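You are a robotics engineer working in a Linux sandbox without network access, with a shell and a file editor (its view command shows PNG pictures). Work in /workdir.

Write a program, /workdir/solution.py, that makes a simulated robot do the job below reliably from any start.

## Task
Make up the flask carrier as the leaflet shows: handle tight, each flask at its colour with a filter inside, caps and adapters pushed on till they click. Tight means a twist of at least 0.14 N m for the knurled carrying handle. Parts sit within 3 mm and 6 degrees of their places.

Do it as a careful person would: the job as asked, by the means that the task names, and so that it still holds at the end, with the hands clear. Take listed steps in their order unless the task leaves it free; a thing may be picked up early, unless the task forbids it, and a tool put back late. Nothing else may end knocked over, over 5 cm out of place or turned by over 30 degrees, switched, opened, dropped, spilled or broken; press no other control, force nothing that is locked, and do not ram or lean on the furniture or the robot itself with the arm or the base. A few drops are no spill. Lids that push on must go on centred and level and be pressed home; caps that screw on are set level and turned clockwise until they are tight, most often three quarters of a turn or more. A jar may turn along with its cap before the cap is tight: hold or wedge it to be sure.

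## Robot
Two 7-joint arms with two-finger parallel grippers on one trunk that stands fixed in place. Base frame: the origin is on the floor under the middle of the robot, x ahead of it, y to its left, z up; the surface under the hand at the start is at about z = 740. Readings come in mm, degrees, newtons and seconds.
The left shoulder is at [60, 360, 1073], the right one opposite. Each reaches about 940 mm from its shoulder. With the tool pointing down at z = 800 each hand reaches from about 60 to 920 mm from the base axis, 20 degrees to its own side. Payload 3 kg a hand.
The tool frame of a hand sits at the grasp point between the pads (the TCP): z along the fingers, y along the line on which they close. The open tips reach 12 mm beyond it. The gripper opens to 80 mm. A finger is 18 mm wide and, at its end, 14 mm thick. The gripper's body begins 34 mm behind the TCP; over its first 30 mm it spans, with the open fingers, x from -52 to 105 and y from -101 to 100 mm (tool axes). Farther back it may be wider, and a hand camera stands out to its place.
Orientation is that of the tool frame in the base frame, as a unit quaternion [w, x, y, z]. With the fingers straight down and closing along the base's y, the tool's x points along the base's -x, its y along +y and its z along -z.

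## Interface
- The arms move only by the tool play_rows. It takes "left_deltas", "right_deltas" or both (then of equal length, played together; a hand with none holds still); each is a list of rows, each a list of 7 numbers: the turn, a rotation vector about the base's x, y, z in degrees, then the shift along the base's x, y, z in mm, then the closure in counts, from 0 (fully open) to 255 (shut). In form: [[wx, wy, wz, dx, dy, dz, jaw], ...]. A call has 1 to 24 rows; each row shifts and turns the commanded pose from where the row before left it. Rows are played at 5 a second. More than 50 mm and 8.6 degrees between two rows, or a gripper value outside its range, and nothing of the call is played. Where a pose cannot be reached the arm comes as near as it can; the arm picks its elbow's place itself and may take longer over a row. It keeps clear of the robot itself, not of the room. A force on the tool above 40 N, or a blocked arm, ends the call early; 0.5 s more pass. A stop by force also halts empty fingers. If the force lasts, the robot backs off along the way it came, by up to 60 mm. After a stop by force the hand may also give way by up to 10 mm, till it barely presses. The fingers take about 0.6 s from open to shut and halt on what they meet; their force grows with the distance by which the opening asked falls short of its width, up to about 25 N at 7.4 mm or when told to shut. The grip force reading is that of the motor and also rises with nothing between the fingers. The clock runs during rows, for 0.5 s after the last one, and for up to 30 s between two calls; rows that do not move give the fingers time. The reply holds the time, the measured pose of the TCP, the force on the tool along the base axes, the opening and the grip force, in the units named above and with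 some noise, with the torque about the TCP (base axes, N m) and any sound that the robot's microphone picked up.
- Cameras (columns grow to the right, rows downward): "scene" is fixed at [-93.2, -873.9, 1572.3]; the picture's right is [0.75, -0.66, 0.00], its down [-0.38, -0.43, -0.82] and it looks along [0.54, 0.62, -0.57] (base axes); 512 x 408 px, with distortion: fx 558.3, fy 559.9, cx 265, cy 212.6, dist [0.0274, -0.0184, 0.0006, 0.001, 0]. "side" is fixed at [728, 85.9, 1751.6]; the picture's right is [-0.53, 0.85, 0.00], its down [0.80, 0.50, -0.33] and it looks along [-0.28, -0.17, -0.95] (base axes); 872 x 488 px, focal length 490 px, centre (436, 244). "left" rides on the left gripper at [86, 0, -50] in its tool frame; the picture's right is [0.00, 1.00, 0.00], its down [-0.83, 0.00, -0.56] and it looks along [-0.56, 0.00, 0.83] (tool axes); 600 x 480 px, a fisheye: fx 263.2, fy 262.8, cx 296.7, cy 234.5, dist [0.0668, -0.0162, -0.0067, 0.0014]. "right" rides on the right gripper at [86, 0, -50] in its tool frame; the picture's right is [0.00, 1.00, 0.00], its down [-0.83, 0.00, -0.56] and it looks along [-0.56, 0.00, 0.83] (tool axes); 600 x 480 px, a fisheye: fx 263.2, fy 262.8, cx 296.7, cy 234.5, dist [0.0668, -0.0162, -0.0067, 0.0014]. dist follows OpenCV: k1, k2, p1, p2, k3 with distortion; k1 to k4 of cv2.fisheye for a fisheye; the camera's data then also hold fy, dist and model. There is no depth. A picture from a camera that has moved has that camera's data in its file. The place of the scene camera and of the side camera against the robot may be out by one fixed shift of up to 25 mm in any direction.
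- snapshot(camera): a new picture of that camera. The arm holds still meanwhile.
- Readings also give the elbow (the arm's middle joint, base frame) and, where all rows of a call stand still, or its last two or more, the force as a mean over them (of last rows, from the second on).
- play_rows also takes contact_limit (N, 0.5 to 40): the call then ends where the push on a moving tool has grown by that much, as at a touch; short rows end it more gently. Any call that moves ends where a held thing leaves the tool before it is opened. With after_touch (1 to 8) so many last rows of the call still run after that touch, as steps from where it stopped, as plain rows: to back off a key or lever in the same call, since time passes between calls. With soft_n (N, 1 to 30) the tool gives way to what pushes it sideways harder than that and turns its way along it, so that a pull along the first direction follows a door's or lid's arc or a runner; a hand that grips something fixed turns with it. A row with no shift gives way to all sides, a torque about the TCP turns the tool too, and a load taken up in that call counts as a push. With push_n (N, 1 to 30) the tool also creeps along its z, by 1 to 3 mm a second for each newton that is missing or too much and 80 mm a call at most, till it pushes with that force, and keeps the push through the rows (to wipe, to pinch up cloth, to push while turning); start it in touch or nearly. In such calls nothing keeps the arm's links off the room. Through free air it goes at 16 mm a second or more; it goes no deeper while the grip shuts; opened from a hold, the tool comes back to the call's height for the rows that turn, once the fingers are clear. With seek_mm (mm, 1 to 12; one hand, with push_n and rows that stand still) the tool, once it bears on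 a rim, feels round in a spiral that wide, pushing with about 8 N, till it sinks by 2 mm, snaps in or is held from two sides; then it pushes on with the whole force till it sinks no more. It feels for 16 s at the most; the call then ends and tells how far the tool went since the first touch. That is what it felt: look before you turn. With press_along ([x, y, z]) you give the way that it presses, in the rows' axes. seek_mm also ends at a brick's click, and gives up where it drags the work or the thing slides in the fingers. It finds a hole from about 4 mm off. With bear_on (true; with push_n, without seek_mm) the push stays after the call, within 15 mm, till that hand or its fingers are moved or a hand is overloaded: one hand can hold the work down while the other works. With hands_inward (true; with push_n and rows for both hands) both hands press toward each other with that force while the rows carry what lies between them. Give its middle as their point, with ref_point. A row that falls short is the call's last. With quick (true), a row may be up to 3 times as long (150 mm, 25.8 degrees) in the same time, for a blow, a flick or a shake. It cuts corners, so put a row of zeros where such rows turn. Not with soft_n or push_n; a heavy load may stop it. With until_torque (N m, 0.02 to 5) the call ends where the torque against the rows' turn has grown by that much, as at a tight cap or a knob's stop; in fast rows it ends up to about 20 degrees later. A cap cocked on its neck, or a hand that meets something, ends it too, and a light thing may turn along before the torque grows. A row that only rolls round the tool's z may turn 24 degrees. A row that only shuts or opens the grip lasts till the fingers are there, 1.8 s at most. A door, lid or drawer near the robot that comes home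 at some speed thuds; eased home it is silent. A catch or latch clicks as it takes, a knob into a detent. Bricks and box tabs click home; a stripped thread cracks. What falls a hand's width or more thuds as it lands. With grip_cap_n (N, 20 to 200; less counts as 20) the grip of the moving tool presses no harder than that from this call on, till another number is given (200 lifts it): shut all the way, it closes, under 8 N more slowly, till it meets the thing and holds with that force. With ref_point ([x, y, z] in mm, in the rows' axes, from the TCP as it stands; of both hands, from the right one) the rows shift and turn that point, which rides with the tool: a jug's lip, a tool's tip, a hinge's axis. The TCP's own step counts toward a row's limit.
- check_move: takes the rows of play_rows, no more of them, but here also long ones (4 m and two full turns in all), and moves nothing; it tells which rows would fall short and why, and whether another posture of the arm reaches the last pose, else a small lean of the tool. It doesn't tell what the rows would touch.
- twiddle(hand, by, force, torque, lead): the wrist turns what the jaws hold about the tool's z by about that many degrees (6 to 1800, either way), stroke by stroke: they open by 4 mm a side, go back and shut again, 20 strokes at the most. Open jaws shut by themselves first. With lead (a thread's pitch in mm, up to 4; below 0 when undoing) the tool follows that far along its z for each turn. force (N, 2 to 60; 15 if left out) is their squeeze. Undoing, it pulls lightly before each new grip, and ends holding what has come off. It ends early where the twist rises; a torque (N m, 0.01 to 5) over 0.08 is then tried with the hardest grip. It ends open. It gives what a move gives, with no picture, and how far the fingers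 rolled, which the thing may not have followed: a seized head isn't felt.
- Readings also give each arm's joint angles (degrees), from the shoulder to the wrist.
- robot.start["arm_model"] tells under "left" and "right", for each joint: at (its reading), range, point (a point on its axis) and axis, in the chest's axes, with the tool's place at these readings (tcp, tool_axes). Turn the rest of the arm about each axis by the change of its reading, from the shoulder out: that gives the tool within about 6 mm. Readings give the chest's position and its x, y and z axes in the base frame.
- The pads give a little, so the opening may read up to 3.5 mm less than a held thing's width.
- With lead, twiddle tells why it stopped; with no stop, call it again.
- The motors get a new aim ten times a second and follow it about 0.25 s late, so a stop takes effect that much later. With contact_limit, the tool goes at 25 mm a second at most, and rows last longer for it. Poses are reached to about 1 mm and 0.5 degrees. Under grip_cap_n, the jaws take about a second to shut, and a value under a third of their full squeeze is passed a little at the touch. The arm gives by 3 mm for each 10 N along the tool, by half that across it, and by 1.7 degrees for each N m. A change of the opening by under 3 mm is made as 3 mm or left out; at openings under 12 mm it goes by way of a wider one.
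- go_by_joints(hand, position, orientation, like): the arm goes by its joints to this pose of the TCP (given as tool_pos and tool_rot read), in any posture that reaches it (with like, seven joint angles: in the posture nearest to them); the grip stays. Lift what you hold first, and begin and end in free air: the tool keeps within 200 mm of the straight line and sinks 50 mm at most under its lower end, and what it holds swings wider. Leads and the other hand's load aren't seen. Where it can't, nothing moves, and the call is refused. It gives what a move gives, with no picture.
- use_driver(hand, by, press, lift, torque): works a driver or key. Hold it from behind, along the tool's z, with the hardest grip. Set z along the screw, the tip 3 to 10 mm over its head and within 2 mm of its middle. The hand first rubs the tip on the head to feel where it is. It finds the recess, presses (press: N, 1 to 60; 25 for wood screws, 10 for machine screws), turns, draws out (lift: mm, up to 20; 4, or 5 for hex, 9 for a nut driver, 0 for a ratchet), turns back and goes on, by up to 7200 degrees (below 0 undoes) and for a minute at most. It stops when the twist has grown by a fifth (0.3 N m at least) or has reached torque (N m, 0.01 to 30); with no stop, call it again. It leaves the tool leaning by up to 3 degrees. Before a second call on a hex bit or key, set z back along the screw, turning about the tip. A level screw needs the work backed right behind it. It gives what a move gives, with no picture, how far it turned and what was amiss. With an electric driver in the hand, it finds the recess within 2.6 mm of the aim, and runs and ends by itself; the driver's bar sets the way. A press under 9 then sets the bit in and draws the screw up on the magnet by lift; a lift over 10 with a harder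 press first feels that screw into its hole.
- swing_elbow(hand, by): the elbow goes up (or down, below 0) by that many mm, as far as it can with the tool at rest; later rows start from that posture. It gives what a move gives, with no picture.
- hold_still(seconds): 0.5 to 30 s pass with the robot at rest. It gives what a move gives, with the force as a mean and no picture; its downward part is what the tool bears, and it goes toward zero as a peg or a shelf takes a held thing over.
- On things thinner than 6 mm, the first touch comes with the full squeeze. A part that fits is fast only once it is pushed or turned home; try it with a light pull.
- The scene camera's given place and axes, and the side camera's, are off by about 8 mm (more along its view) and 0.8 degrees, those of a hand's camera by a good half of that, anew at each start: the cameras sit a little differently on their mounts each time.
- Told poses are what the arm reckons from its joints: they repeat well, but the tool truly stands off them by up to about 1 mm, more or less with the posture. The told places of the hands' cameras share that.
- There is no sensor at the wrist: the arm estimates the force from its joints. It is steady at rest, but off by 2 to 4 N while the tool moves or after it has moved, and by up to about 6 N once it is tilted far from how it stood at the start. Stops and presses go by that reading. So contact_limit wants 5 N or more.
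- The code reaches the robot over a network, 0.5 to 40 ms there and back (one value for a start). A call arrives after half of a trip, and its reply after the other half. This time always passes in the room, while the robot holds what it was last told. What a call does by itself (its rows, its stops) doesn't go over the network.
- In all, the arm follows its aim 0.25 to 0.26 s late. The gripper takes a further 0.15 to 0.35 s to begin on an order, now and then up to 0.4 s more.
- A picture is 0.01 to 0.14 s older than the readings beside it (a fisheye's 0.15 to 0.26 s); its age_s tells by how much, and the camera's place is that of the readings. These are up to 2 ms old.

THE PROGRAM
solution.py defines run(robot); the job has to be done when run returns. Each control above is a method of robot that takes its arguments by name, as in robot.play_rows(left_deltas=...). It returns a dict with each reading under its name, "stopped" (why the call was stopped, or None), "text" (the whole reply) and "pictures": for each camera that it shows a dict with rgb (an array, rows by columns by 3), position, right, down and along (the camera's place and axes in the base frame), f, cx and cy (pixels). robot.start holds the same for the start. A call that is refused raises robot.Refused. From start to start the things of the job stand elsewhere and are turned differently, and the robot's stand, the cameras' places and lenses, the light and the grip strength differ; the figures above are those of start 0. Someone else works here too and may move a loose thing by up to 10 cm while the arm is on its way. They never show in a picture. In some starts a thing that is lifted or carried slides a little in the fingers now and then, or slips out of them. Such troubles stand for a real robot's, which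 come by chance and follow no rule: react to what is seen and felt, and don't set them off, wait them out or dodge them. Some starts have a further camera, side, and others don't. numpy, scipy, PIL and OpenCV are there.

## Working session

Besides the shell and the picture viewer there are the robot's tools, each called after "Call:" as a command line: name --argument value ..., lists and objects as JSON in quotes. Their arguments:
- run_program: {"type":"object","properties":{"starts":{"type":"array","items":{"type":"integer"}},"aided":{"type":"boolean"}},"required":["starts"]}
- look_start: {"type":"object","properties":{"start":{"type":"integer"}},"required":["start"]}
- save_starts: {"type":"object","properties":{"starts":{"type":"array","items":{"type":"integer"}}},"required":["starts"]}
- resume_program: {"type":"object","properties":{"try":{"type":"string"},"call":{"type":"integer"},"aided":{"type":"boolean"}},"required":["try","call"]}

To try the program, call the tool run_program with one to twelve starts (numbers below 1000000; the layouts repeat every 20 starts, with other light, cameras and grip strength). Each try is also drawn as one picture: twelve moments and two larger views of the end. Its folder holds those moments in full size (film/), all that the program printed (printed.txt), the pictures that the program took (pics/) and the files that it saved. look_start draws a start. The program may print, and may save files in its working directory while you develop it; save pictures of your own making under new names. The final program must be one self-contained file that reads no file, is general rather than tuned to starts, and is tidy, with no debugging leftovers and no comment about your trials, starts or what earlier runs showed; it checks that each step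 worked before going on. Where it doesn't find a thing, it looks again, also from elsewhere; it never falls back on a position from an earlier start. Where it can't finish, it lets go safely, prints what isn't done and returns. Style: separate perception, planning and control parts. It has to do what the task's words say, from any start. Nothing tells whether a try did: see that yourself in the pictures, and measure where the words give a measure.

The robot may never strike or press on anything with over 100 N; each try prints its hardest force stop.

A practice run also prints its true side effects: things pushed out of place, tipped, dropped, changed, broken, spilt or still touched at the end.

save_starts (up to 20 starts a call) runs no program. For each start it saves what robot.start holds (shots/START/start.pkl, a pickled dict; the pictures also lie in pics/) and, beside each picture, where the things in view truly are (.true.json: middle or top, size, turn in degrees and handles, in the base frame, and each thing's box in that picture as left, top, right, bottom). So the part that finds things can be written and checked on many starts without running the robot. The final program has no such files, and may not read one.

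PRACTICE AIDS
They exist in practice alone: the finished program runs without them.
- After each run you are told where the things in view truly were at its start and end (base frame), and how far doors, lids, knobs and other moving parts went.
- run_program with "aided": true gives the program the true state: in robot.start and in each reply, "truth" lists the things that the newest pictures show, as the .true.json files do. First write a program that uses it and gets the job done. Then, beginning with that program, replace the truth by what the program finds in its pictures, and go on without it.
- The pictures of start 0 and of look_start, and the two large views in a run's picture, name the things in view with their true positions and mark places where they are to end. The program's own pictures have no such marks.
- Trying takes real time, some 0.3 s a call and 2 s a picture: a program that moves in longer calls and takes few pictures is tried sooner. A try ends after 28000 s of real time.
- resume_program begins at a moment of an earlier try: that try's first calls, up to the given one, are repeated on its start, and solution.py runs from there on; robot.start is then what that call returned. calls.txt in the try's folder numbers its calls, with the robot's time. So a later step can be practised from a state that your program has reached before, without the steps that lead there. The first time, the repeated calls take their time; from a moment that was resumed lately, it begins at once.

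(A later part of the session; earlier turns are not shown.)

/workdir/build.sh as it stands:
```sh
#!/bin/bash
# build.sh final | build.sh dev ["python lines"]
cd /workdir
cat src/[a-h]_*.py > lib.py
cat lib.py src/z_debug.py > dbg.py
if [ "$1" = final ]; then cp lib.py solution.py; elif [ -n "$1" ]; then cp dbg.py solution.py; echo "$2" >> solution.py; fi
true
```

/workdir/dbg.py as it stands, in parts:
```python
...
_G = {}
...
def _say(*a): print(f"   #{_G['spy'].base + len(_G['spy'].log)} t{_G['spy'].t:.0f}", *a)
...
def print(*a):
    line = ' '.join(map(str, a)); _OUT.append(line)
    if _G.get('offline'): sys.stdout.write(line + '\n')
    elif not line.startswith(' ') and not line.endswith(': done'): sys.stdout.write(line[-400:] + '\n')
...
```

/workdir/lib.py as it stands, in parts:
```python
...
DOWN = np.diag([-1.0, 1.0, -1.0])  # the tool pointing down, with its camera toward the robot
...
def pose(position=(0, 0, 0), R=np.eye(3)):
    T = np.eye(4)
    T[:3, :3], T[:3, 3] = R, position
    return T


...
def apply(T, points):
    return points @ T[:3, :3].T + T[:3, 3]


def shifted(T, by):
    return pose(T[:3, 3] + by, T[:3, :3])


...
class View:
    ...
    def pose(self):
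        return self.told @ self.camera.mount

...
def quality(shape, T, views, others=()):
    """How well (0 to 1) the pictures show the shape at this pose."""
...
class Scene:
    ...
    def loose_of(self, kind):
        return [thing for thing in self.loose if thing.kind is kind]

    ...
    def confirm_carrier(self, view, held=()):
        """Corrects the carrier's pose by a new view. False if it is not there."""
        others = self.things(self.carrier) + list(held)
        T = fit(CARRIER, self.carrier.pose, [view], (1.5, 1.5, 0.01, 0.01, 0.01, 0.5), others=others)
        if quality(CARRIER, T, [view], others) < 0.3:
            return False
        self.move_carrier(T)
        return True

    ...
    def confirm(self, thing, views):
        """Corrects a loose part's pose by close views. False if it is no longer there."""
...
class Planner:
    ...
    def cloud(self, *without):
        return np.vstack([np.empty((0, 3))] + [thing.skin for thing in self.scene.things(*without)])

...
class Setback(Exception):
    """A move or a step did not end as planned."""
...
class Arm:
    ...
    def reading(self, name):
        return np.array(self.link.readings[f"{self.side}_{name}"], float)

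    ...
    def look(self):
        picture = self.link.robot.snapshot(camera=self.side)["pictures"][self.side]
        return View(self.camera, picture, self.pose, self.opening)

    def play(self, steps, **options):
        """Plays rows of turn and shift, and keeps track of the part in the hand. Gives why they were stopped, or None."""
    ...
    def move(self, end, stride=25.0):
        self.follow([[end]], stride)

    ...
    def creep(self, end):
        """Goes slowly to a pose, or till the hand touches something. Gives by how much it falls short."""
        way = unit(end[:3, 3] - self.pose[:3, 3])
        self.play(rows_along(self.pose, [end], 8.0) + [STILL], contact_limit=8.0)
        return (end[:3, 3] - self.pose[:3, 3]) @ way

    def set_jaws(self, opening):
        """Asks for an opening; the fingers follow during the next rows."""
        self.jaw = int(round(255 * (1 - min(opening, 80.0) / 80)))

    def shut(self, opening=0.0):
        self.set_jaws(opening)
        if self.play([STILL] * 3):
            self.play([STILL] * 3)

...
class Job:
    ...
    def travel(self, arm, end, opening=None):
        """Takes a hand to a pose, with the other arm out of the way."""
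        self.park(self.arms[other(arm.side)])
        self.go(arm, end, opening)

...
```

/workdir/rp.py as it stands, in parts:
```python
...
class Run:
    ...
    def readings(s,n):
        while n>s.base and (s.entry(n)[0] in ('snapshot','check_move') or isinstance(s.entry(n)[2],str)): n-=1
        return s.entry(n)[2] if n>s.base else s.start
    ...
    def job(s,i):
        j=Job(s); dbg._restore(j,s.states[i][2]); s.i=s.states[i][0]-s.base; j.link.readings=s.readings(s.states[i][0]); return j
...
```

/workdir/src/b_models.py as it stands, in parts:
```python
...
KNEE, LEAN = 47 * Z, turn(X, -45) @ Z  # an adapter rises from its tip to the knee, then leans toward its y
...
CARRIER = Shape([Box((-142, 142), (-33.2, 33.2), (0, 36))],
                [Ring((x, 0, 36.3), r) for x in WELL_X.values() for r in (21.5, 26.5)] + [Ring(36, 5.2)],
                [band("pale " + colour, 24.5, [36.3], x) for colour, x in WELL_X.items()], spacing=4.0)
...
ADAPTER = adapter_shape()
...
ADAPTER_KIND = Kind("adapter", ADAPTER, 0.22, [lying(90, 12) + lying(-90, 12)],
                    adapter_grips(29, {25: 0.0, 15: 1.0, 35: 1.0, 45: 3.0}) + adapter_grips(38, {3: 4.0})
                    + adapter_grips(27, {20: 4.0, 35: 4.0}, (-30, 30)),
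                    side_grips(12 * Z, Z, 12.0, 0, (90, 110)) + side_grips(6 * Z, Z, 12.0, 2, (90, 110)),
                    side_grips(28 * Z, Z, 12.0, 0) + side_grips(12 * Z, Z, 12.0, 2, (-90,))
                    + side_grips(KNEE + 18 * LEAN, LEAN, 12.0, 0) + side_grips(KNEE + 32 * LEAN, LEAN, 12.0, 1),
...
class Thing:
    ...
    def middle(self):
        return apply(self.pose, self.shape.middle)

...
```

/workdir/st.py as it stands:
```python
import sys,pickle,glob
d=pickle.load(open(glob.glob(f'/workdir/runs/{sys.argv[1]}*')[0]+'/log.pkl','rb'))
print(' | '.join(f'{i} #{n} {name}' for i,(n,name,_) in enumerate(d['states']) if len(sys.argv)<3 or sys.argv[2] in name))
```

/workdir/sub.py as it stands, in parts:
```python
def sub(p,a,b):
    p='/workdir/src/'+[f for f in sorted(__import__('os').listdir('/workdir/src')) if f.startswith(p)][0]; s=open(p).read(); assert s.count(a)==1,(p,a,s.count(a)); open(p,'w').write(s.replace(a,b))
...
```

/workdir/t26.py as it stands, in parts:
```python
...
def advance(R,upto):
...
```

```bash
cd /workdir; cat src/z_debug.py; cat t25.py t26.py t27.py rp.py sub.py show.sh
```

```text
# ---------------- development only ----------------
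import pickle, io, time, sys, traceback, copy
RESUME = None      # (run folder, index of saved state)
EXTRA = False
OFFSET = None
UNWIND = False
ONLY = None        # stop after so many steps
_G = {}
def _names():
    out = {}
    def add(name, v):
        if isinstance(v, (Kind, Shape, Grip)): out.setdefault(id(v), (name, v))
        if isinstance(v, Kind):
            for i, g in enumerate(v.seating_grips + v.passing_grips + v.moving_grips + list(v.dragging_grips)): add(f"{name}.g{i}", g)
    for k, v in list(globals().items()):
        if k.isupper():
                for kk, vv in v.items(): add(f"{k}.{kk}", vv)
            else: add(k, v)
    return out
def _dumps(obj):
    names = _names(); f = io.BytesIO()
    class P(pickle.Pickler):
        def persistent_id(s, o):
            if id(o) in names: return names[id(o)][0]
            if isinstance(o, type) and globals().get(o.__name__) is o: return 'class:' + o.__name__
    P(f).dump(obj); return f.getvalue()
def _loads(b):
    names = dict(_names().values())
    class U(pickle.Unpickler):
        def persistent_load(s, n): return globals()[n[6:]] if n.startswith('class:') else names.get(n)
    return U(io.BytesIO(b)).load()
def _state(job):
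    return _dumps(dict(scene=vars(job.scene), job={k: v for k, v in vars(job).items() if k not in ('link', 'arms', 'scene', 'planner')},
                       arms={s: dict(mount=a.camera.mount, gains=a.camera.gains, jaw=a.jaw, part=a.part, grip=a.grip, held=a.held) for s, a in job.arms.items()}))
def _restore(job, b):
    st = _loads(b); vars(job.scene).update(st['scene']); vars(job).update(st['job'])
    if 'done' not in st['job']: job.done = set(job.scene.seated); job.fastened = set(job.done)
    for s, d in st['arms'].items():
        job.arms[s].camera.mount = d.pop('mount'); job.arms[s].camera.gains = d.pop('gains', job.arms[s].camera.gains); vars(job.arms[s]).update(d)
def _strip(r):
    r = dict(r); r['pictures'] = {c: {k: v for k, v in p.items() if k != 'rgb'} for c, p in r.get('pictures', {}).items()}; r.pop('text', None); return r
class _Spy:
    def __init__(s, robot, start):
        s.r, s.start, s.Refused, s.log, s.states, s.truth, s.t, s.base = robot, start, robot.Refused, [], [], start.get('truth', []), start.get('time', 0), 0
    def __getattr__(s, name):
        def f(**k):
            try: r = getattr(s.r, name)(**k)
            except s.Refused as e:
                s.log.append((name, k, str(e))); raise
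            s.log.append((name, k, _strip(r))); s.t = r.get('time', s.t)
            if name == 'snapshot': s.truth = r.get('truth', []); _watch(s)
            if name == 'check_move' and 'in reach' not in r['text']: _say('[check]', r['text'][:260])
            if name == 'go_by_joints': _say('[go_by_joints]', r.get(k['hand'] + '_joint angles'), r.get(k['hand'] + '_tool_pos'))
            if r.get('stopped') or r.get('heard'): _say(f"[{name}] stopped={str(r.get('stopped'))[:150]} heard={r.get('heard')}")
            return r
        return f
def _say(*a): print(f"   #{_G['spy'].base + len(_G['spy'].log)} t{_G['spy'].t:.0f}", *a)
_OUT = []
def print(*a):
    line = ' '.join(map(str, a)); _OUT.append(line)
    if _G.get('offline'): sys.stdout.write(line + '\n')
    elif not line.startswith(' ') and not line.endswith(': done'): sys.stdout.write(line[-400:] + '\n')
def _watch(s):
    known = _G.setdefault('known', {}); job = _G.get('job')
    for t in s.truth:
        c = np.array(t['centre']); ps = known.setdefault(t['name'], [])
        hands = [a for a in job.arms.values() if np.linalg.norm(a.pose[:3, 3] - c) < 75 and a.part] if job else []
        if hands and hands[0].part and _true(hands[0].part) is t and np.linalg.norm(hands[0].part.middle - c) < 30:
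            a = hands[0]; _say(f"   in hand: true {np.round(apply(inverse(a.pose), c), 1)} tilt {t['tilt']} believed {np.round(apply(a.held, a.part.shape.middle), 1)} w {a.opening}")
        elif not any(np.linalg.norm(c - p) < 3.5 for p in ps):
            if s.log: _say('   NEW POS', t['name'], c, 'yaw', t['yaw'], 'tilt', t['tilt'])
            ps.append(c)
_KEY = {'handle': 'handle', 'filter': 'filter', 'cap': 'rubber cap', 'adapter': 'adapter'}
def _true(thing):
    n = thing.kind.name if thing.kind else 'carrier'
    key = _KEY.get(n, n.replace(' flask', '-taped'))
    ts = [t for t in _G['spy'].truth if key in t['name']]
    return min(ts, key=lambda t: np.linalg.norm(np.array(t['centre']) - thing.middle)) if ts else None
def _err(thing):
    t = _true(thing); s = f"at {np.round(thing.middle, 1)} tilt {thing.tilt:.1f}"
    if t and np.linalg.norm(thing.middle - t['centre']) < 40: s += f" | err {np.round(thing.middle - t['centre'], 1)} true tilt {t.get('tilt')}"
    return s
def _wrap(cls, name, after=None, before=None):
    old = getattr(cls, name)
    def new(self, *a, **k):
        if before: before(self, *a, **k)
        t = time.process_time(); r = old(self, *a, **k)
        if after: after(self, r, time.process_time() - t, *a, **k)
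        return r
    setattr(cls, name, new)
def _save():
    s = _G['spy']
    if not _G.get('offline'): open('debug.txt', 'w').write('\n'.join(_OUT) + '\n')
    if not _G.get('offline'): pickle.dump(dict(start=_strip(s.start), log=s.log, states=s.states, base=s.base, start_rgb={h: s.start['pictures'][h]['rgb'] for h in SIDES}), open('log.pkl', 'wb'))
def _before_attempt(job, kind, colour):
    _G['job'] = job; s = _G['spy']; s.states.append((s.base + len(s.log), step_name(kind, colour), _state(job))); _say(f"== state {len(s.states) - 1}: {step_name(kind, colour)}")
def _after_survey(job, r, dt):
    if ONLY == 0: _before_attempt(job, HANDLE_KIND, None)
    _G['spy'].truth = _G['spy'].start.get('truth', [])
    _say(f"survey cpu {dt:.0f}", {s: np.round(a.camera.mount[:3, 3], 1).tolist() for s, a in job.arms.items()}, 'fixtures', [t and np.round(t.middle).tolist() for t in (job.scene.tray, job.scene.mat, job.scene.leaflet)])
    for t in [job.scene.carrier] + job.scene.loose: print('      ', t.kind.name if t.kind else 'carrier', 'hole' * t.in_hole, _err(t))
def _g(p): return f"{p.side} tilt {p.grip.tilt} pt {np.round(p.grip.point)} depth {p.grip.depth} open {p.opening} yaw {heading(-p.tool[:3, 0]):.0f} lean {angle_between(p.tool[:3, 2], -Z):.0f} cost {p.cost:.1f}"
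def _hook():
    _wrap(Job, 'attempt', before=_before_attempt)
    _wrap(Job, 'survey', _after_survey)
    _wrap(Job, 'choose', lambda j, r, dt, *a: _say(f"choose {dt:.1f}s {_g(r[1])}"))
    _wrap(Job, 'show', lambda j, r, dt, *a: _say(f"show {r and _g(r)}"))
    _wrap(Job, 'set_down', lambda j, r, dt, *a, **k: _say(f"set_down {r} {dt:.1f}s", r and _err(j.scene.loose[-1])))
    _wrap(Job, 'hand_over', lambda j, r, dt, *a: _say(f"hand_over {r} {dt:.1f}s"))
    _wrap(Job, 'let_lie', lambda j, r, dt, *a: _say(f"let lie", _err(j.scene.loose[-1])))
    _wrap(Scene, 'confirm', lambda sc, r, dt, th, vs: _say(f"confirm {r} q {quality(th.shape, th.pose, vs, sc.things(th)):.2f}", _err(th)))
    _wrap(Scene, 'confirm_held', lambda sc, r, dt, th, g, *v: _say(f"held q {r:.2f} moved {np.round(apply(inverse(v[0].tool), th.middle) - apply(inverse(v[0].tool), _G['m']), 1)}", _err(th)), lambda sc, th, *v: _G.update(m=th.middle))
    _wrap(Scene, 'confirm_seated', lambda sc, r, dt, th, vs: _say(f"seated {th.kind.name} {r} q {quality(th.shape, th.pose, vs, sc.things(th)):.2f} dz {th.pose[2, 3] - TABLE_Z - th.kind.seat:.1f}", _yaw(sc, th), _err(th)))
    _wrap(Scene, 'confirm_support', lambda sc, r, dt, th, v, h: _say(f"support {th.kind.name} q {quality(th.shape, th.pose, [v], sc.things(th) + [h]):.2f}", _err(th)))
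    _wrap(Scene, 'discover', lambda sc, r, dt, k, v, c, n: _say(f"discover {k.name} {len(sc.loose_of(k))}/{n} {dt:.0f}s") if len(sc.loose_of(k)) < n or _G['spy'].states else None)
    _wrap(Scene, 'confirm_carrier', lambda sc, r, dt, v, h=(): _say(f"carrier {r} q {quality(CARRIER, sc.carrier.pose, [v], sc.things(sc.carrier) + list(h)):.2f} yaw {heading(sc.carrier.pose[:3, 0]):.1f}", _err(sc.carrier)))
    _wrap(Arm, 'take', lambda a, r, dt, p, g: _say(f"took w {a.opening} F {a.reading('finger_force')} {_g(g)}") or (EXTRA and a.look()))
    _wrap(Job, 'pick', lambda j, r, dt, *a: EXTRA and r.look())
    _wrap(Arm, 'twist_felt', lambda a, r, dt, *k: _say('twist', np.round(r, 2).tolist()))
    _wrap(Arm, 'feel', lambda a, r, dt, *d: _G.setdefault('feel', []).append('P' * (len(d) > 1) + f"{a.pose[2, 3]:.1f}:{r:.0f}" + '*' * bool(a.link.readings.get('heard'))))
    _wrap(Arm, 'lower', lambda a, r, dt, *k: _say('lower', np.round(r[0], 1), r[1], ' '.join(_G.pop('feel')), 'F', a.reading('mean force').round(1)))
    if UNWIND:
        old_survey = Job.survey
        def survey(job):
            old_survey(job); a = job.arms['left']; job.go(a, pose((520, 200, 1000), turn(Z, -150) @ DOWN)); a.unwind(shifted(PARKED['left'], 50 * Z))
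        Job.survey = survey
    if OFFSET:
        old = Job.line_up
        def line_up(job, arm, colour):
            d = old(job, arm, colour); arm.move(shifted(arm.pose, np.array(OFFSET))); return d
        Job.line_up = line_up
def _yaw(sc, th):
    t = _true(th)
    return f"yaw {wrap(heading(th.pose[:3, 0]) - heading(sc.carrier.pose[:3, 0])):.1f} true {t and wrap(t['yaw'] - heading(sc.carrier.pose[:3, 0])):.1f}" if th.kind is ADAPTER_KIND and t else ''
_run = run
def run(robot):
    np.set_printoptions(suppress=True, precision=1)
    start = robot.start
    if RESUME:
        old = pickle.load(open(f'/workdir/runs/{RESUME[0]}/log.pkl', 'rb')); n, name, blob = old['states'][RESUME[1]]
        start = {**old['start'], **start, 'arm_model': old['start']['arm_model'], 'pictures': {h: dict(old['start']['pictures'][h], rgb=old['start_rgb'][h]) for h in SIDES}}
        last = [r for _, _, r in old['log'][:n - old['base']] if isinstance(r, dict) and 'left_tool_pos' in r]
        if last and 'left_tool_pos' not in robot.start: start.update({k: v for k, v in last[-1].items() if k != 'pictures'})
    spy = _G['spy'] = _Spy(robot, start)
    _watch(spy)
    if RESUME:
        spy.base = n; Job.survey = lambda job: _restore(job, blob)
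    do = Job.do_step
    def do_step(job, kind, colour):
        if (kind, colour) in job.done: return
        _G['n'] = _G.get('n', 0) + 1
        if ONLY is not None and _G['n'] > ONLY: raise Setback('enough')
        do(job, kind, colour)
    Job.do_step = do_step
    _hook(); t = time.process_time()
    try: _run(spy)
    except Exception:
        if _G.get('offline'): raise
        print(traceback.format_exc())
    _say(f"end cpu {time.process_time() - t:.0f}"); _save()
from rp import *
import time
from multiprocessing import Pool
def one(d):
    R=Run(os.path.basename(d)); j=R.job(0); sc=j.scene; s=d[5:]; t0=time.process_time()
    if d.endswith(('48','50')):
        vs=[R.view(n) for n in R.snaps[:9]]; vs=[v for v in vs if v.hand=='right']
        sc.loose=[t for t in sc.loose if t.kind is not ADAPTER_KIND]; sc.discover(ADAPTER_KIND,vs,round_about(sc.tray.middle,210),4)
    for kind,col in STEPS:
        t=time.process_time(); seat=j.planner.seatable(kind,col)
        opts=[(th,g) for th in sc.loose_of(kind) if (g:=j.planner.plan(th,seat))]
        if not opts: s+=f'\n   NONE {kind.name} {col}'; th=sc.loose_of(kind)[0]
        else:
            th,g=min(opts,key=lambda o:o[1].cost)
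            way='seat' if g.grip in seat[g.side] else 'pass' if g.grip in kind.passing_grips else 'drag' if g.grip in kind.dragging_grips else 'move'
            if g.cost>9.5: s+=f'\n   {kind.name} {col} {way} {th.middle.round()} {dbg._g(g)} {time.process_time()-t:.0f}s'
        sc.loose.remove(th); th.in_hole=False; th.pose=sc.goal(kind,col); sc.seated[kind,col]=th
    return s
if __name__=='__main__':
    cv2.setNumThreads(1)
    with Pool(2) as p:
        for s in p.imap(one,sorted(glob.glob('runs/'+(sys.argv[1] if len(sys.argv)>1 else '01[89]_*')))): print(s)
from rp import *
def advance(R,upto):
    j=R.job(0); sc=j.scene
    if R.dir.endswith(('48','50')):
        vs=[R.view(n) for n in R.snaps[:9]]; vs=[v for v in vs if v.hand=='right']
        sc.loose=[t for t in sc.loose if t.kind is not ADAPTER_KIND]; sc.discover(ADAPTER_KIND,vs,round_about(sc.tray.middle,210),4)
    for kind,col in STEPS[:upto]:
        th=sorted(sc.loose_of(kind),key=lambda t:(not t.in_hole,t.tilt))[0]
        sc.loose.remove(th); th.in_hole=False; th.pose=sc.goal(kind,col); sc.seated[kind,col]=th
    return j
if __name__=='__main__':
  for name in sys.argv[1:]:
    R=Run(name); j=advance(R,13); sc=j.scene; k=ADAPTER_KIND; print(name,sc.carrier.middle,heading(sc.carrier.pose[:3,0]),sc.leaflet.pose[:3,3],heading(sc.leaflet.pose[:3,0]))
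    for col in COLOURS:
        seat=j.planner.seatable(k,col); print(' ',col,{s:{g.tilt:round(float(c),1) for g,c in d.items()} for s,d in seat.items()})
        sc.seated[k,col]=Thing(ADAPTER,sc.goal(k,col),k)
    for col in COLOURS: del sc.seated[k,col]
    for th in sc.loose_of(k):
        if th.in_hole: print(' ',th.middle.round(),{s:{g.grip.tilt:round(float(g.cost),1) for g in j.planner.grasps(s,th,dict.fromkeys(k.seating_grips,0))} for s in SIDES})
from t26 import *
def plot(sc,c,r=170,s=2.5,extra=()):
    im=np.full((int(2*r*s),int(2*r*s),3),255,np.uint8)
    for P,col in [(t.skin,None) for t in sc.things()]+list(extra):
        for p in P[np.argsort(P[:,2])]:
            h=np.clip((p[2]-740)/150,0,1); cv2.circle(im,(int((c[1]-p[1]+r)*s),int((c[0]-p[0]+r)*s)),2,col or (int(255*(1-h)),int(200*(1-abs(2*h**.5-1))),int(255*h)),-1)
    return im
if __name__=='__main__':
    ims=[]
    for name,n,P in (('019_start48',16,(778,-155)),('019_start56',16,(711,-239)),('018_start45',0,(797,-188))):
        j=advance(Run(name),n); sc=j.scene; ims.append(plot(sc,P,s=1.8)); print([(t.middle,t.tilt) for t in sc.loose if t.kind is STEPS[n][0]])
    cv2.imwrite('v/a.png',np.hstack(ims))
"""offline helpers: R=Run('013'); R.view(n); R.job(i); python rp.py 013 -> replay"""
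import sys, glob, pickle, os
import dbg
from dbg import *
from dv import crop, whole, ortho, mosaic, label
import dv
for _n in ('visible_contour',): setattr(dv,_n,getattr(dbg,_n))
np.set_printoptions(precision=1,suppress=True,linewidth=170)
from builtins import print
class Refused(Exception): pass
class Run:
    def __init__(s,name):
        s.dir=sorted(glob.glob(f'/workdir/runs/{name}*'))[0]; d=pickle.load(open(s.dir+'/log.pkl','rb')); vars(s).update(d)
        for h in SIDES: s.start['pictures'][h]['rgb']=s.start_rgb[h]
        s.snaps=[s.base+i+1 for i,e in enumerate(s.log) if e[0]=='snapshot']
        files=[f for f in sorted(glob.glob(s.dir+'/pics/*.png'),key=lambda f:int(os.path.basename(f).split('_')[0])) if not os.path.basename(f).startswith('000')]
        s.files=dict(zip(s.snaps,files[-len(s.snaps):])); s.Refused=Refused; s.i=0
        s.cams={h:Camera(s.start['pictures'][h]) for h in SIDES}
        if s.states:
            for h,a in dbg._loads(s.states[-1][2])['arms'].items(): s.cams[h].mount=a['mount']; s.cams[h].gains=a.get('gains',s.cams[h].gains)
            if 'gains' not in a and not s.base:
                for h in SIDES: balance_colours(s.view(next(n for n in s.snaps if s.entry(n)[1]['camera']==h)))
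    def entry(s,n): return s.log[n-1-s.base]
    def reply(s,n):
        name,k,r=s.entry(n)
        if isinstance(r,str): raise Refused(r)
        if name=='snapshot':
            c=k['camera']; r=dict(r,pictures={c:dict(r['pictures'][c],rgb=cv2.imread(s.files[n])[:,:,::-1].copy())})
        return r
    def readings(s,n):
        while n>s.base and (s.entry(n)[0] in ('snapshot','check_move') or isinstance(s.entry(n)[2],str)): n-=1
        return s.entry(n)[2] if n>s.base else s.start
    def tool(s,n,h):
        r=s.readings(n); return pose(r[h+'_tool_pos'],Rotation.from_quat(np.roll(r[h+'_tool_rot'],-1)).as_matrix())
    def view(s,n):
        h=s.entry(n)[1]['camera']; r=s.reply(n); p=r['pictures'][h]
        v=View(s.cams[h],p,s.tool(n,h),s.readings(n)[h+'_gripper_width']); v.raw=p['rgb']; v.name=n; v.truth=r.get('truth'); v.hand=h; return v
    def job(s,i):
        j=Job(s); dbg._restore(j,s.states[i][2]); s.i=s.states[i][0]-s.base; j.link.readings=s.readings(s.states[i][0]); return j
    def __getattr__(s,name):
        if name.startswith('_'): raise AttributeError(name)
        def f(**k):
            s.i+=1; n=s.base+s.i
            if s.i>len(s.log) or s.entry(n)[0]!=name: raise SystemExit(f'diverged at {n}: {name}')
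            return s.reply(n)
        return f
    def replay(s,i=None):
        dbg._G['offline']=True
        if i is not None:
            dbg.RESUME=(os.path.basename(s.dir),i); s.i=s.states[i][0]-s.base; s.start={**s.start,**{k:v for k,v in s.readings(s.states[i][0]).items() if k!='pictures'}}
        dbg.run(s)
if __name__=='__main__':
    Run(sys.argv[1]).replay(int(sys.argv[2]) if len(sys.argv)>2 else None)
def sub(p,a,b):
    p='/workdir/src/'+[f for f in sorted(__import__('os').listdir('/workdir/src')) if f.startswith(p)][0]; s=open(p).read(); assert s.count(a)==1,(p,a,s.count(a)); open(p,'w').write(s.replace(a,b))
def between(p,a,b,new):
    p='/workdir/src/'+[f for f in sorted(__import__('os').listdir('/workdir/src')) if f.startswith(p)][0]; s=open(p).read(); i=s.index(a); j=s.index(b,i+1) if b else len(s); open(p,'w').write(s[:i]+new+s[j:])
#!/bin/bash
# show.sh 017_start1 [fromPattern] [lines]
grep -v "in hand\|carrier True" runs/$1/debug.txt | sed -n "/${2:-survey}/,\$p" | head -${3:-100} | cut -c1-${4:-200}
```

```bash
cd /workdir; cat > e2.py <<'E'
from sub import *
sub('d_',"if quality(CARRIER, T, [view], others) < 0.3:","if quality(CARRIER, T, [view], others) < 0.2:")
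E
python3 e2.py; ./build.sh; OMP_NUM_THREADS=1 timeout 500 python3 t27.py; ls runs/019_start48/pics | head -30
```

```text
[(array([ 778.7, -153.7,  749. ]), np.float64(88.29466750127581))]
[(array([ 609.1, -223.6,  752.6]), np.float64(107.10913667035473))]
[(array([ 797. , -188.3,  751.2]), np.float64(85.82502684444309))]
000_left.json
000_left.png
000_right.json
000_right.png
000_scene.json
000_scene.png
000_side.json
000_side.png
006_right.json
006_right.png
010_right.json
010_right.png
014_right.json
014_right.png
017_right.json
017_right.png
021_right.json
021_right.png
024_right.json
024_right.png
028_right.json
028_right.png
031_right.json
031_right.png
038_left.json
038_left.png
042_left.json
042_left.png
046_left.json
046_left.png
```

View /workdir/v/a.png

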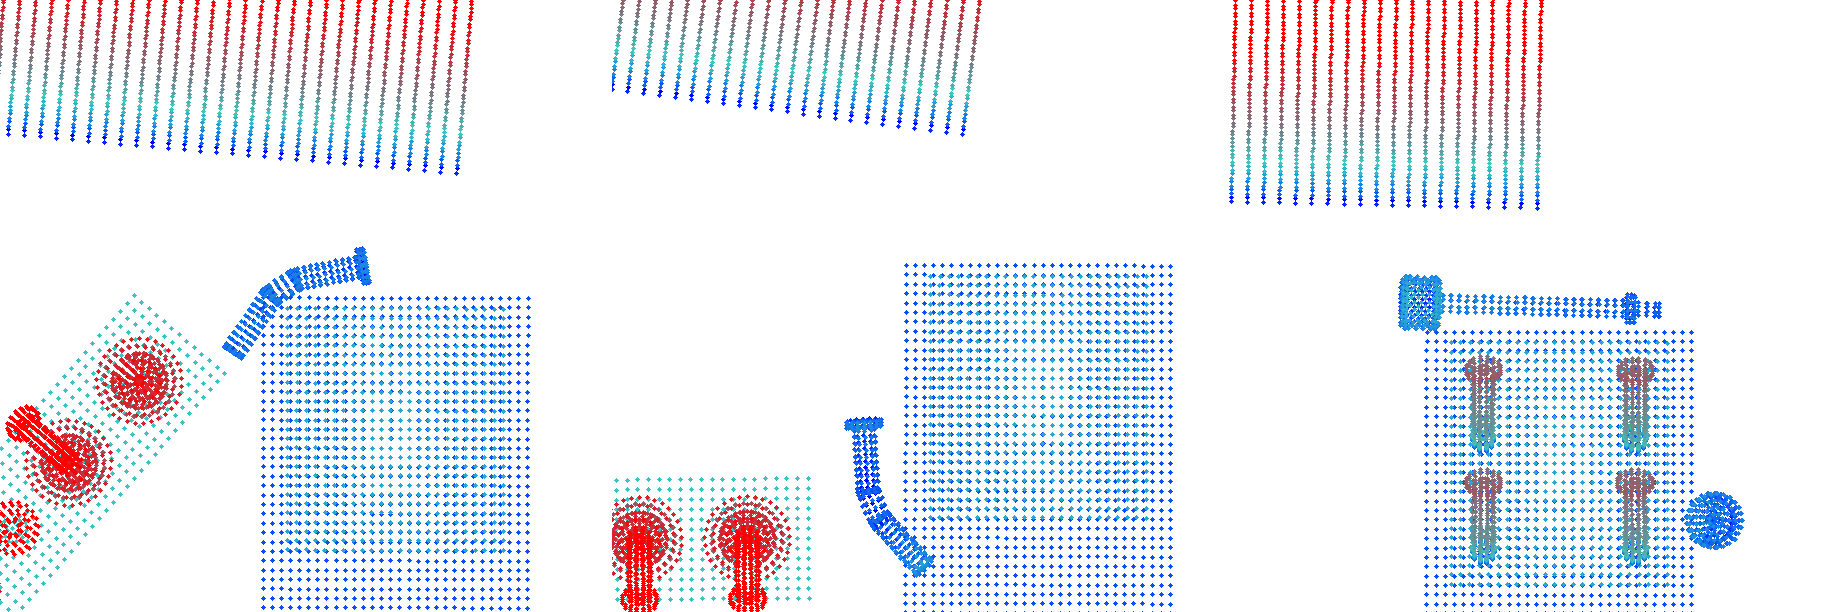

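```bash
cd /workdir; cat > x1.txt <<'E'
RESUME=('019_start48',0)
def _exp(job, kind, colour):
    _G['job']=job
    sc=job.scene; a=job.arms['right']
    th=Thing(ADAPTER,np.array(POSE),ADAPTER_KIND); sc.loose.append(th)
    job.travel(a,pose((770,-160,840),DOWN),80.0)
    sc.confirm(th,[a.look()])
    P=apply(th.pose,KNEE+12*LEAN)+6*Z
    tool=pose(P+12*Z,DOWN)
    a.set_jaws(0); a.move(shifted(tool,40*Z)); a.shut(); a.move(shifted(tool,12*Z))
    _say('P',P,'short',a.creep(shifted(tool,-3*Z)), a.pose[:3,3], a.reading('wrist_force'))
    a.look()
    for step,n in (((0,0,0),3),((5,0,0),5),((0,-8,0),16)):
        a.play([np.array([0,0,0,*step],float)]*n,push_n=6.0); _say(a.pose[:3,3], a.reading('wrist_force'), a.link.readings['text'][-200:]); a.look()
    a.move(shifted(a.pose,60*Z)); a.look()
    raise Setback('enough')
Job.do_step=_exp
E
cat > t29.py <<'E'
from t26 import *
j=advance(Run('019_start48'),16); th=j.scene.loose_of(ADAPTER_KIND)[0]; print('POSE=',th.pose.tolist())
E
OMP_NUM_THREADS=1 python3 t29.py >> x1.txt; ./build.sh dev "$(cat x1.txt)"; python3 st.py 019_start48 handle
```

```text
0 #52 handle
```

Call:
resume_program --try "019_start48" --call 52 --aided true

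```text
start 48: the program ran to its end; ended at 96 s after 6 calls; force stops 1, the hardest at 40 N; side effects: none; picture: runs/020_start48/film.png
truly, at the start (base frame, mm): flask carrier middle [654.0, 8.0, 758.0], turned -41.0 degrees; red-taped flask middle [816.0, 284.0, 793.0], turned 19.0 degrees; white filter insert middle [545.0, -169.0, 753.0], turned -90.0 degrees; blue-taped flask middle [686.0, 342.0, 799.0], turned -90.0 degrees; white filter insert middle [545.0, -240.0, 753.0], turned -90.0 degrees; yellow-taped flask middle [752.0, 258.0, 799.0], turned -90.0 degrees; white filter insert middle [605.0, -169.0, 753.0], turned -90.0 degrees; green-taped flask middle [686.0, 258.0, 799.0], turned -90.0 degrees; white filter insert middle [567.0, -291.0, 750.0], turned -41.0 degrees; knurled carrying handle middle [762.0, -205.0, 824.0], turned -90.0 degrees; brown rubber cap middle [548.0, 342.0, 769.0], turned -90.0 degrees; angled steel adapter middle [680.0, -163.0, 790.0], turned -90.0 degrees; brown rubber cap middle [548.0, 234.0, 769.0], turned -22.0 degrees; angled steel adapter middle [680.0, -247.0, 790.0], turned -90.0 degrees; brown rubber cap middle [616.0, 342.0, 769.0], turned -90.0 degrees; angled steel adapter middle [778.0, -155.0, 751.0], turned -136.0 degrees
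truly, at the end (base frame, mm): flask carrier middle [654.0, 8.0, 758.0], turned -41.0 degrees; red-taped flask middle [816.0, 284.0, 793.0], turned 19.0 degrees; white filter insert middle [545.0, -169.0, 753.0], turned -90.0 degrees; blue-taped flask middle [686.0, 342.0, 799.0], turned -90.0 degrees; white filter insert middle [545.0, -240.0, 753.0], turned -90.0 degrees; yellow-taped flask middle [752.0, 258.0, 799.0], turned -90.0 degrees; white filter insert middle [605.0, -169.0, 753.0], turned -90.0 degrees; green-taped flask middle [686.0, 258.0, 799.0], turned -90.0 degrees; white filter insert middle [567.0, -291.0, 750.0], turned -41.0 degrees; knurled carrying handle middle [762.0, -205.0, 824.0], turned -90.0 degrees; brown rubber cap middle [548.0, 342.0, 769.0], turned -90.0 degrees; angled steel adapter middle [681.0, -163.0, 790.0], turned -90.0 degrees; brown rubber cap middle [548.0, 234.0, 769.0], turned -22.0 degrees; angled steel adapter middle [681.0, -247.0, 790.0], turned -90.0 degrees; brown rubber cap middle [616.0, 342.0, 769.0], turned -90.0 degrees; angled steel adapter middle [778.0, -155.0, 751.0], turned -133.0 degrees
Stopping: the right arm did not get there: stopped in row 20 (right hand): the force on the tool passed its limit at 40 N (the readings are from after the stop); the commanded pose is now the measured one
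Not done: handle, red flask at red, blue flask at blue, yellow flask at yellow, green flask at green, filter at red, filter at blue, filter at yellow, filter at green, cap at red, cap at blue, cap at yellow, cap at green, adapter at red, adapter at blue, adapter at yellow, adapter at green
```

```bash
cd /workdir; cat > t29.py <<'E'
from t26 import *
for d in sorted(glob.glob('runs/01[89]_*')):
    R=Run(os.path.basename(d)); j=R.job(0); sc=j.scene
    for i,th in enumerate(sc.loose):
        if th.kind is ADAPTER_KIND and not th.in_hole:
            c=j.planner.cloud(th); c=c[c[:,2]>770]
            print(d,R.states[0][0],i,th.middle.round(),round(cKDTree(c[:,:2]).query(th.middle[:2])[0]))
E
OMP_NUM_THREADS=1 python3 t29.py
```

```text
runs/018_start40 69 2 [ 582. -341.  753.] 103
runs/018_start40 69 3 [ 676. -326.  748.] 58
runs/019_start42 52 2 [ 808. -238.  748.] 66
runs/019_start42 52 3 [ 779. -374.  749.] 57
runs/019_start42 52 4 [ 721. -224.  750.] 76
runs/019_start43 58 4 [ 598. -348.  748.] 61
runs/019_start44 58 4 [ 666. -305.  749.] 79
runs/019_start48 52 4 [852. -86. 752.] 30
runs/019_start49 58 4 [ 579. -323.  751.] 54
runs/019_start51 58 2 [ 640. -448.  751.] 50
runs/019_start51 58 3 [ 683. -285.  748.] 73
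runs/019_start51 58 4 [ 637. -242.  746.] 61
runs/019_start53 58 4 [ 734. -238.  747.] 56
runs/019_start54 58 4 [ 740. -260.  747.] 38
runs/019_start55 52 3 [ 744. -448.  747.] 71
runs/019_start55 52 4 [ 739. -225.  748.] 92
runs/019_start56 58 3 [ 609. -224.  753.] 46
runs/019_start56 58 4 [ 713. -240.  752.] 51
```

```bash
cd /workdir; cat > x1.txt <<'E'
RESUME=('018_start40',0)
def _exp(job, kind, colour):
    _G['job']=job
    sc=job.scene; a=job.arms['right']; th=sc.loose[2]
    job.travel(a,pose(th.middle*(1,1,0)+900*Z,DOWN),80.0)
    a.move(pose(th.middle*(1,1,0)+830*Z,DOWN))
    sc.confirm(th,[a.look()])
    P=apply(th.pose,KNEE+8*LEAN)+6*Z
    tool=pose(P+12*Z,DOWN)
    a.set_jaws(0); a.move(shifted(tool,40*Z)); a.shut(); a.move(shifted(tool,12*Z))
    _say('P',P,'short',a.creep(shifted(tool,-3*Z)), a.pose[:3,3], a.reading('wrist_force'))
    a.look()
    for step,n in (((0,0,0),3),((-5,0,0),5),((0,-8,0),8),((6,0,0),6)):
        a.play([np.array([0,0,0,*step],float)]*n,push_n=6.0); _say(a.pose[:3,3], a.reading('wrist_force'), a.link.readings['text'][-200:]); a.look()
    a.move(shifted(a.pose,60*Z)); a.look()
    raise Setback('enough')
Job.do_step=_exp
E
./build.sh dev "$(cat x1.txt)"
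```

```text
(no output)
```

Call:
resume_program --try "018_start40" --call 69 --aided true

```text
start 40: the program ran to its end; ended at 129 s after 21 calls; force stops 0; side effects: none; picture: runs/021_start40/film.png
truly, at the start (base frame, mm): flask carrier middle [567.0, 0.0, 758.0], turned 150.0 degrees; red-taped flask middle [657.0, 290.0, 799.0], turned -93.0 degrees; white filter insert middle [445.0, -219.0, 753.0], turned -90.0 degrees; blue-taped flask middle [591.0, 294.0, 799.0], turned -93.0 degrees; white filter insert middle [445.0, -291.0, 753.0], turned -90.0 degrees; yellow-taped flask middle [652.0, 206.0, 799.0], turned -93.0 degrees; white filter insert middle [505.0, -219.0, 753.0], turned -90.0 degrees; green-taped flask middle [586.0, 210.0, 799.0], turned -93.0 degrees; white filter insert middle [491.0, -339.0, 751.0], turned 56.0 degrees; knurled carrying handle middle [662.0, -255.0, 824.0], turned -90.0 degrees; brown rubber cap middle [453.0, 302.0, 769.0], turned -93.0 degrees; angled steel adapter middle [580.0, -213.0, 790.0], turned -90.0 degrees; brown rubber cap middle [448.0, 219.0, 769.0], turned -93.0 degrees; angled steel adapter middle [581.0, -344.0, 751.0], turned -93.0 degrees; brown rubber cap middle [521.0, 298.0, 769.0], turned -93.0 degrees; angled steel adapter middle [642.0, -213.0, 790.0], turned -90.0 degrees
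truly, at the end (base frame, mm): flask carrier middle [567.0, 0.0, 758.0], turned 150.0 degrees; red-taped flask middle [657.0, 290.0, 799.0], turned -93.0 degrees; white filter insert middle [445.0, -219.0, 753.0], turned -90.0 degrees; blue-taped flask middle [591.0, 294.0, 799.0], turned -93.0 degrees; white filter insert middle [445.0, -291.0, 753.0], turned -90.0 degrees; yellow-taped flask middle [652.0, 206.0, 799.0], turned -93.0 degrees; white filter insert middle [505.0, -219.0, 753.0], turned -90.0 degrees; green-taped flask middle [586.0, 210.0, 799.0], turned -93.0 degrees; white filter insert middle [491.0, -339.0, 751.0], turned 56.0 degrees; knurled carrying handle middle [662.0, -255.0, 824.0], turned -90.0 degrees; brown rubber cap middle [453.0, 302.0, 769.0], turned -93.0 degrees; angled steel adapter middle [581.0, -213.0, 790.0], turned -90.0 degrees; brown rubber cap middle [448.0, 219.0, 769.0], turned -93.0 degrees; angled steel adapter middle [595.0, -396.0, 749.0], turned 91.0 degrees; brown rubber cap middle [521.0, 298.0, 769.0], turned -93.0 degrees; angled steel adapter middle [643.0, -213.0, 790.0], turned -90.0 degrees
Stopping: enough
Not done: handle, red flask at red, blue flask at blue, yellow flask at yellow, green flask at green, filter at red, filter at blue, filter at yellow, filter at green, cap at red, cap at blue, cap at yellow, cap at green, adapter at red, adapter at blue, adapter at yellow, adapter at green
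```

```bash
cd /workdir; cat runs/021_start40/debug.txt | cut -c1-330
```

```text
   #69 t107 survey cpu 0 {'left': [1.9, 3.3, -3.1], 'right': [0.0, 2.0, -7.4]} fixtures [[549.0, -255.0, 753.0], [552.0, 253.0, 743.0], [843.0, -14.0, 869.0]]
       carrier  at [567.3  -0.3 758. ] tilt 0.0 | err [ 0.3 -0.3  0. ] true tilt 0
       handle hole at [ 662.  -254.9  823.8] tilt 0.2 | err [ 0.   0.1 -0.2] true tilt 0
       adapter hole at [ 580.2 -212.8  788.7] tilt 4.3 | err [ 0.2  0.2 -1.3] true tilt 4
       adapter  at [ 582.5 -341.4  752.6] tilt 89.3 | err [1.5 2.6 1.6] true tilt 90
       adapter  at [ 676.1 -325.6  748.2] tilt 90.5
       filter  at [ 445.3 -219.5  753.7] tilt 0.3 | err [ 0.3 -0.5  0.7] true tilt 0
       filter  at [ 445.3 -290.8  753.8] tilt 1.1 | err [0.3 0.2 0.8] true tilt 0
       filter  at [ 505.3 -219.6  753.4] tilt 0.8 | err [ 0.3 -0.6  0.4] true tilt 0
       filter  at [ 491.2 -339.3  750.9] tilt 14.1 | err [ 0.2 -0.3 -0.1] true tilt 19
       red flask  at [657.  289.6 798.6] tilt 0.2 | err [-0.  -0.4 -0.4] true tilt 0
       blue flask  at [591.  293.5 798.2] tilt 0.1 | err [ 0.  -0.5 -0.8] true tilt 0
       yellow flask  at [652.1 205.8 799. ] tilt 0.1 | err [ 0.1 -0.2 -0. ] true tilt 0
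       green flask  at [586.2 209.5 797.9] tilt 0.1 | err [ 0.2 -0.5 -1.1] true tilt 0
       cap  at [516.1 213.6 766.7] tilt 0.1
       cap  at [448.1 218.  767.7] tilt 0.7 | err [ 0.1 -1.  -1.3] true tilt 0
       cap  at [453.1 301.6 768.2] tilt 0.1 | err [ 0.1 -0.4 -0.8] true tilt 0
       cap  at [521.1 297.7 767.1] tilt 0.5 | err [ 0.1 -0.3 -1.9] true tilt 0
       adapter hole at [ 642.3 -213.3  788.8] tilt 4.1 | err [ 0.3 -0.3 -1.2] true tilt 4
   #73 t112 confirm True q 0.38 at [ 582.4 -343.2  748. ] tilt 89.9 | err [ 1.4  0.8 -3. ] true tilt 90
   #77 t117 [play_rows] stopped=stopped in row 3 (right hand): the force on the tool changed by as much as was asked; the commanded pose now lies on the row's line, as far along as t heard=None
   #77 t117 P [ 590.9 -331.2  752.6] short 9.263914427272807 [ 590.7 -331.3  770.9] [-0.1  2.4  2.7]
   #79 t118 [ 591.  -331.1  770.7] [-0.4  2.5  4.6] ight_elbow: [289.0, -383.9, 1303.9]
right joints allow a turn about the tool's z of: [160.0, -250.0]
chest position: [0.1, -0.2, 1073.2]
chest axes: [[1.0, 0.0, 0.0], [0.0, 1.0, 0.0], [0.0, 0.0, 1.0]]
   #81 t120 [ 567.2 -331.2  770.6] [1.6 2.4 4.5] ight_elbow: [279.9, -382.0, 1313.0]
right joints allow a turn about the tool's z of: [160.0, -260.0]
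chest position: [0.1, -0.2, 1073.2]
chest axes: [[1.0, 0.0, 0.0], [0.0, 1.0, 0.0], [0.0, 0.0, 1.0]]
   #82 t120    NEW POS angled steel adapter [ 560. -345.  754.] yaw 59.0 tilt 96
   #83 t122 [ 567.1 -394.4  765.9] [-0.5  3.8  6.2] 9.2, -409.2, 1309.9]
right joints allow a turn about the tool's z of: [170.0, -250.0]
chest position: [-0.0, -0.0, 1073.2]
chest axes: [[1.0, 0.0, 0.0001], [0.0, 1.0, -0.0002], [-0.0001, 0.0002, 1.0]]
   #84 t122    NEW POS angled steel adapter [ 561. -394.  749.] yaw 84.0 tilt 94
   #85 t124 [ 602.2 -395.3  765.6] [-4.2  2.   8. ] 2.1, -410.2, 1297.1]
right joints allow a turn about the tool's z of: [160.0, -250.0]
chest position: [-0.1, -0.1, 1073.2]
chest axes: [[1.0, 0.0, 0.0002], [0.0, 1.0, -0.0001], [-0.0002, 0.0001, 1.0]]
   #86 t124    NEW POS angled steel adapter [ 595. -395.  750.] yaw 79.0 tilt 96
Stopping: enough
Not done: handle, red flask at red, blue flask at blue, yellow flask at yellow, green flask at green, filter at red, filter at blue, filter at yellow, filter at green, cap at red, cap at blue, cap at yellow, cap at green, adapter at red, adapter at blue, adapter at yellow, adapter at green
   #90 t129 end cpu 1
```

```bash
cd /workdir; cat > t29.py <<'E'
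from t26 import *
fs=sorted(glob.glob('runs/021_start40/pics/*right.png')); print(fs)
ims=[cv2.imread(f)[60:400,130:470] for f in fs if not os.path.basename(f).startswith('000')]
ims=[cv2.resize(i,None,fx=1.4,fy=1.4) for i in ims]; ims+= [0*ims[0]]*(8-len(ims))
cv2.imwrite('v/a.png',np.vstack([np.hstack(ims[:4]),np.hstack(ims[4:8])]))
E
python3 t29.py
```

```text
['runs/021_start40/pics/084_right.png', 'runs/021_start40/pics/088_right.png', 'runs/021_start40/pics/094_right.png', 'runs/021_start40/pics/096_right.png', 'runs/021_start40/pics/099_right.png', 'runs/021_start40/pics/101_right.png', 'runs/021_start40/pics/103_right.png', 'runs/021_start40/pics/105_right.png']
```

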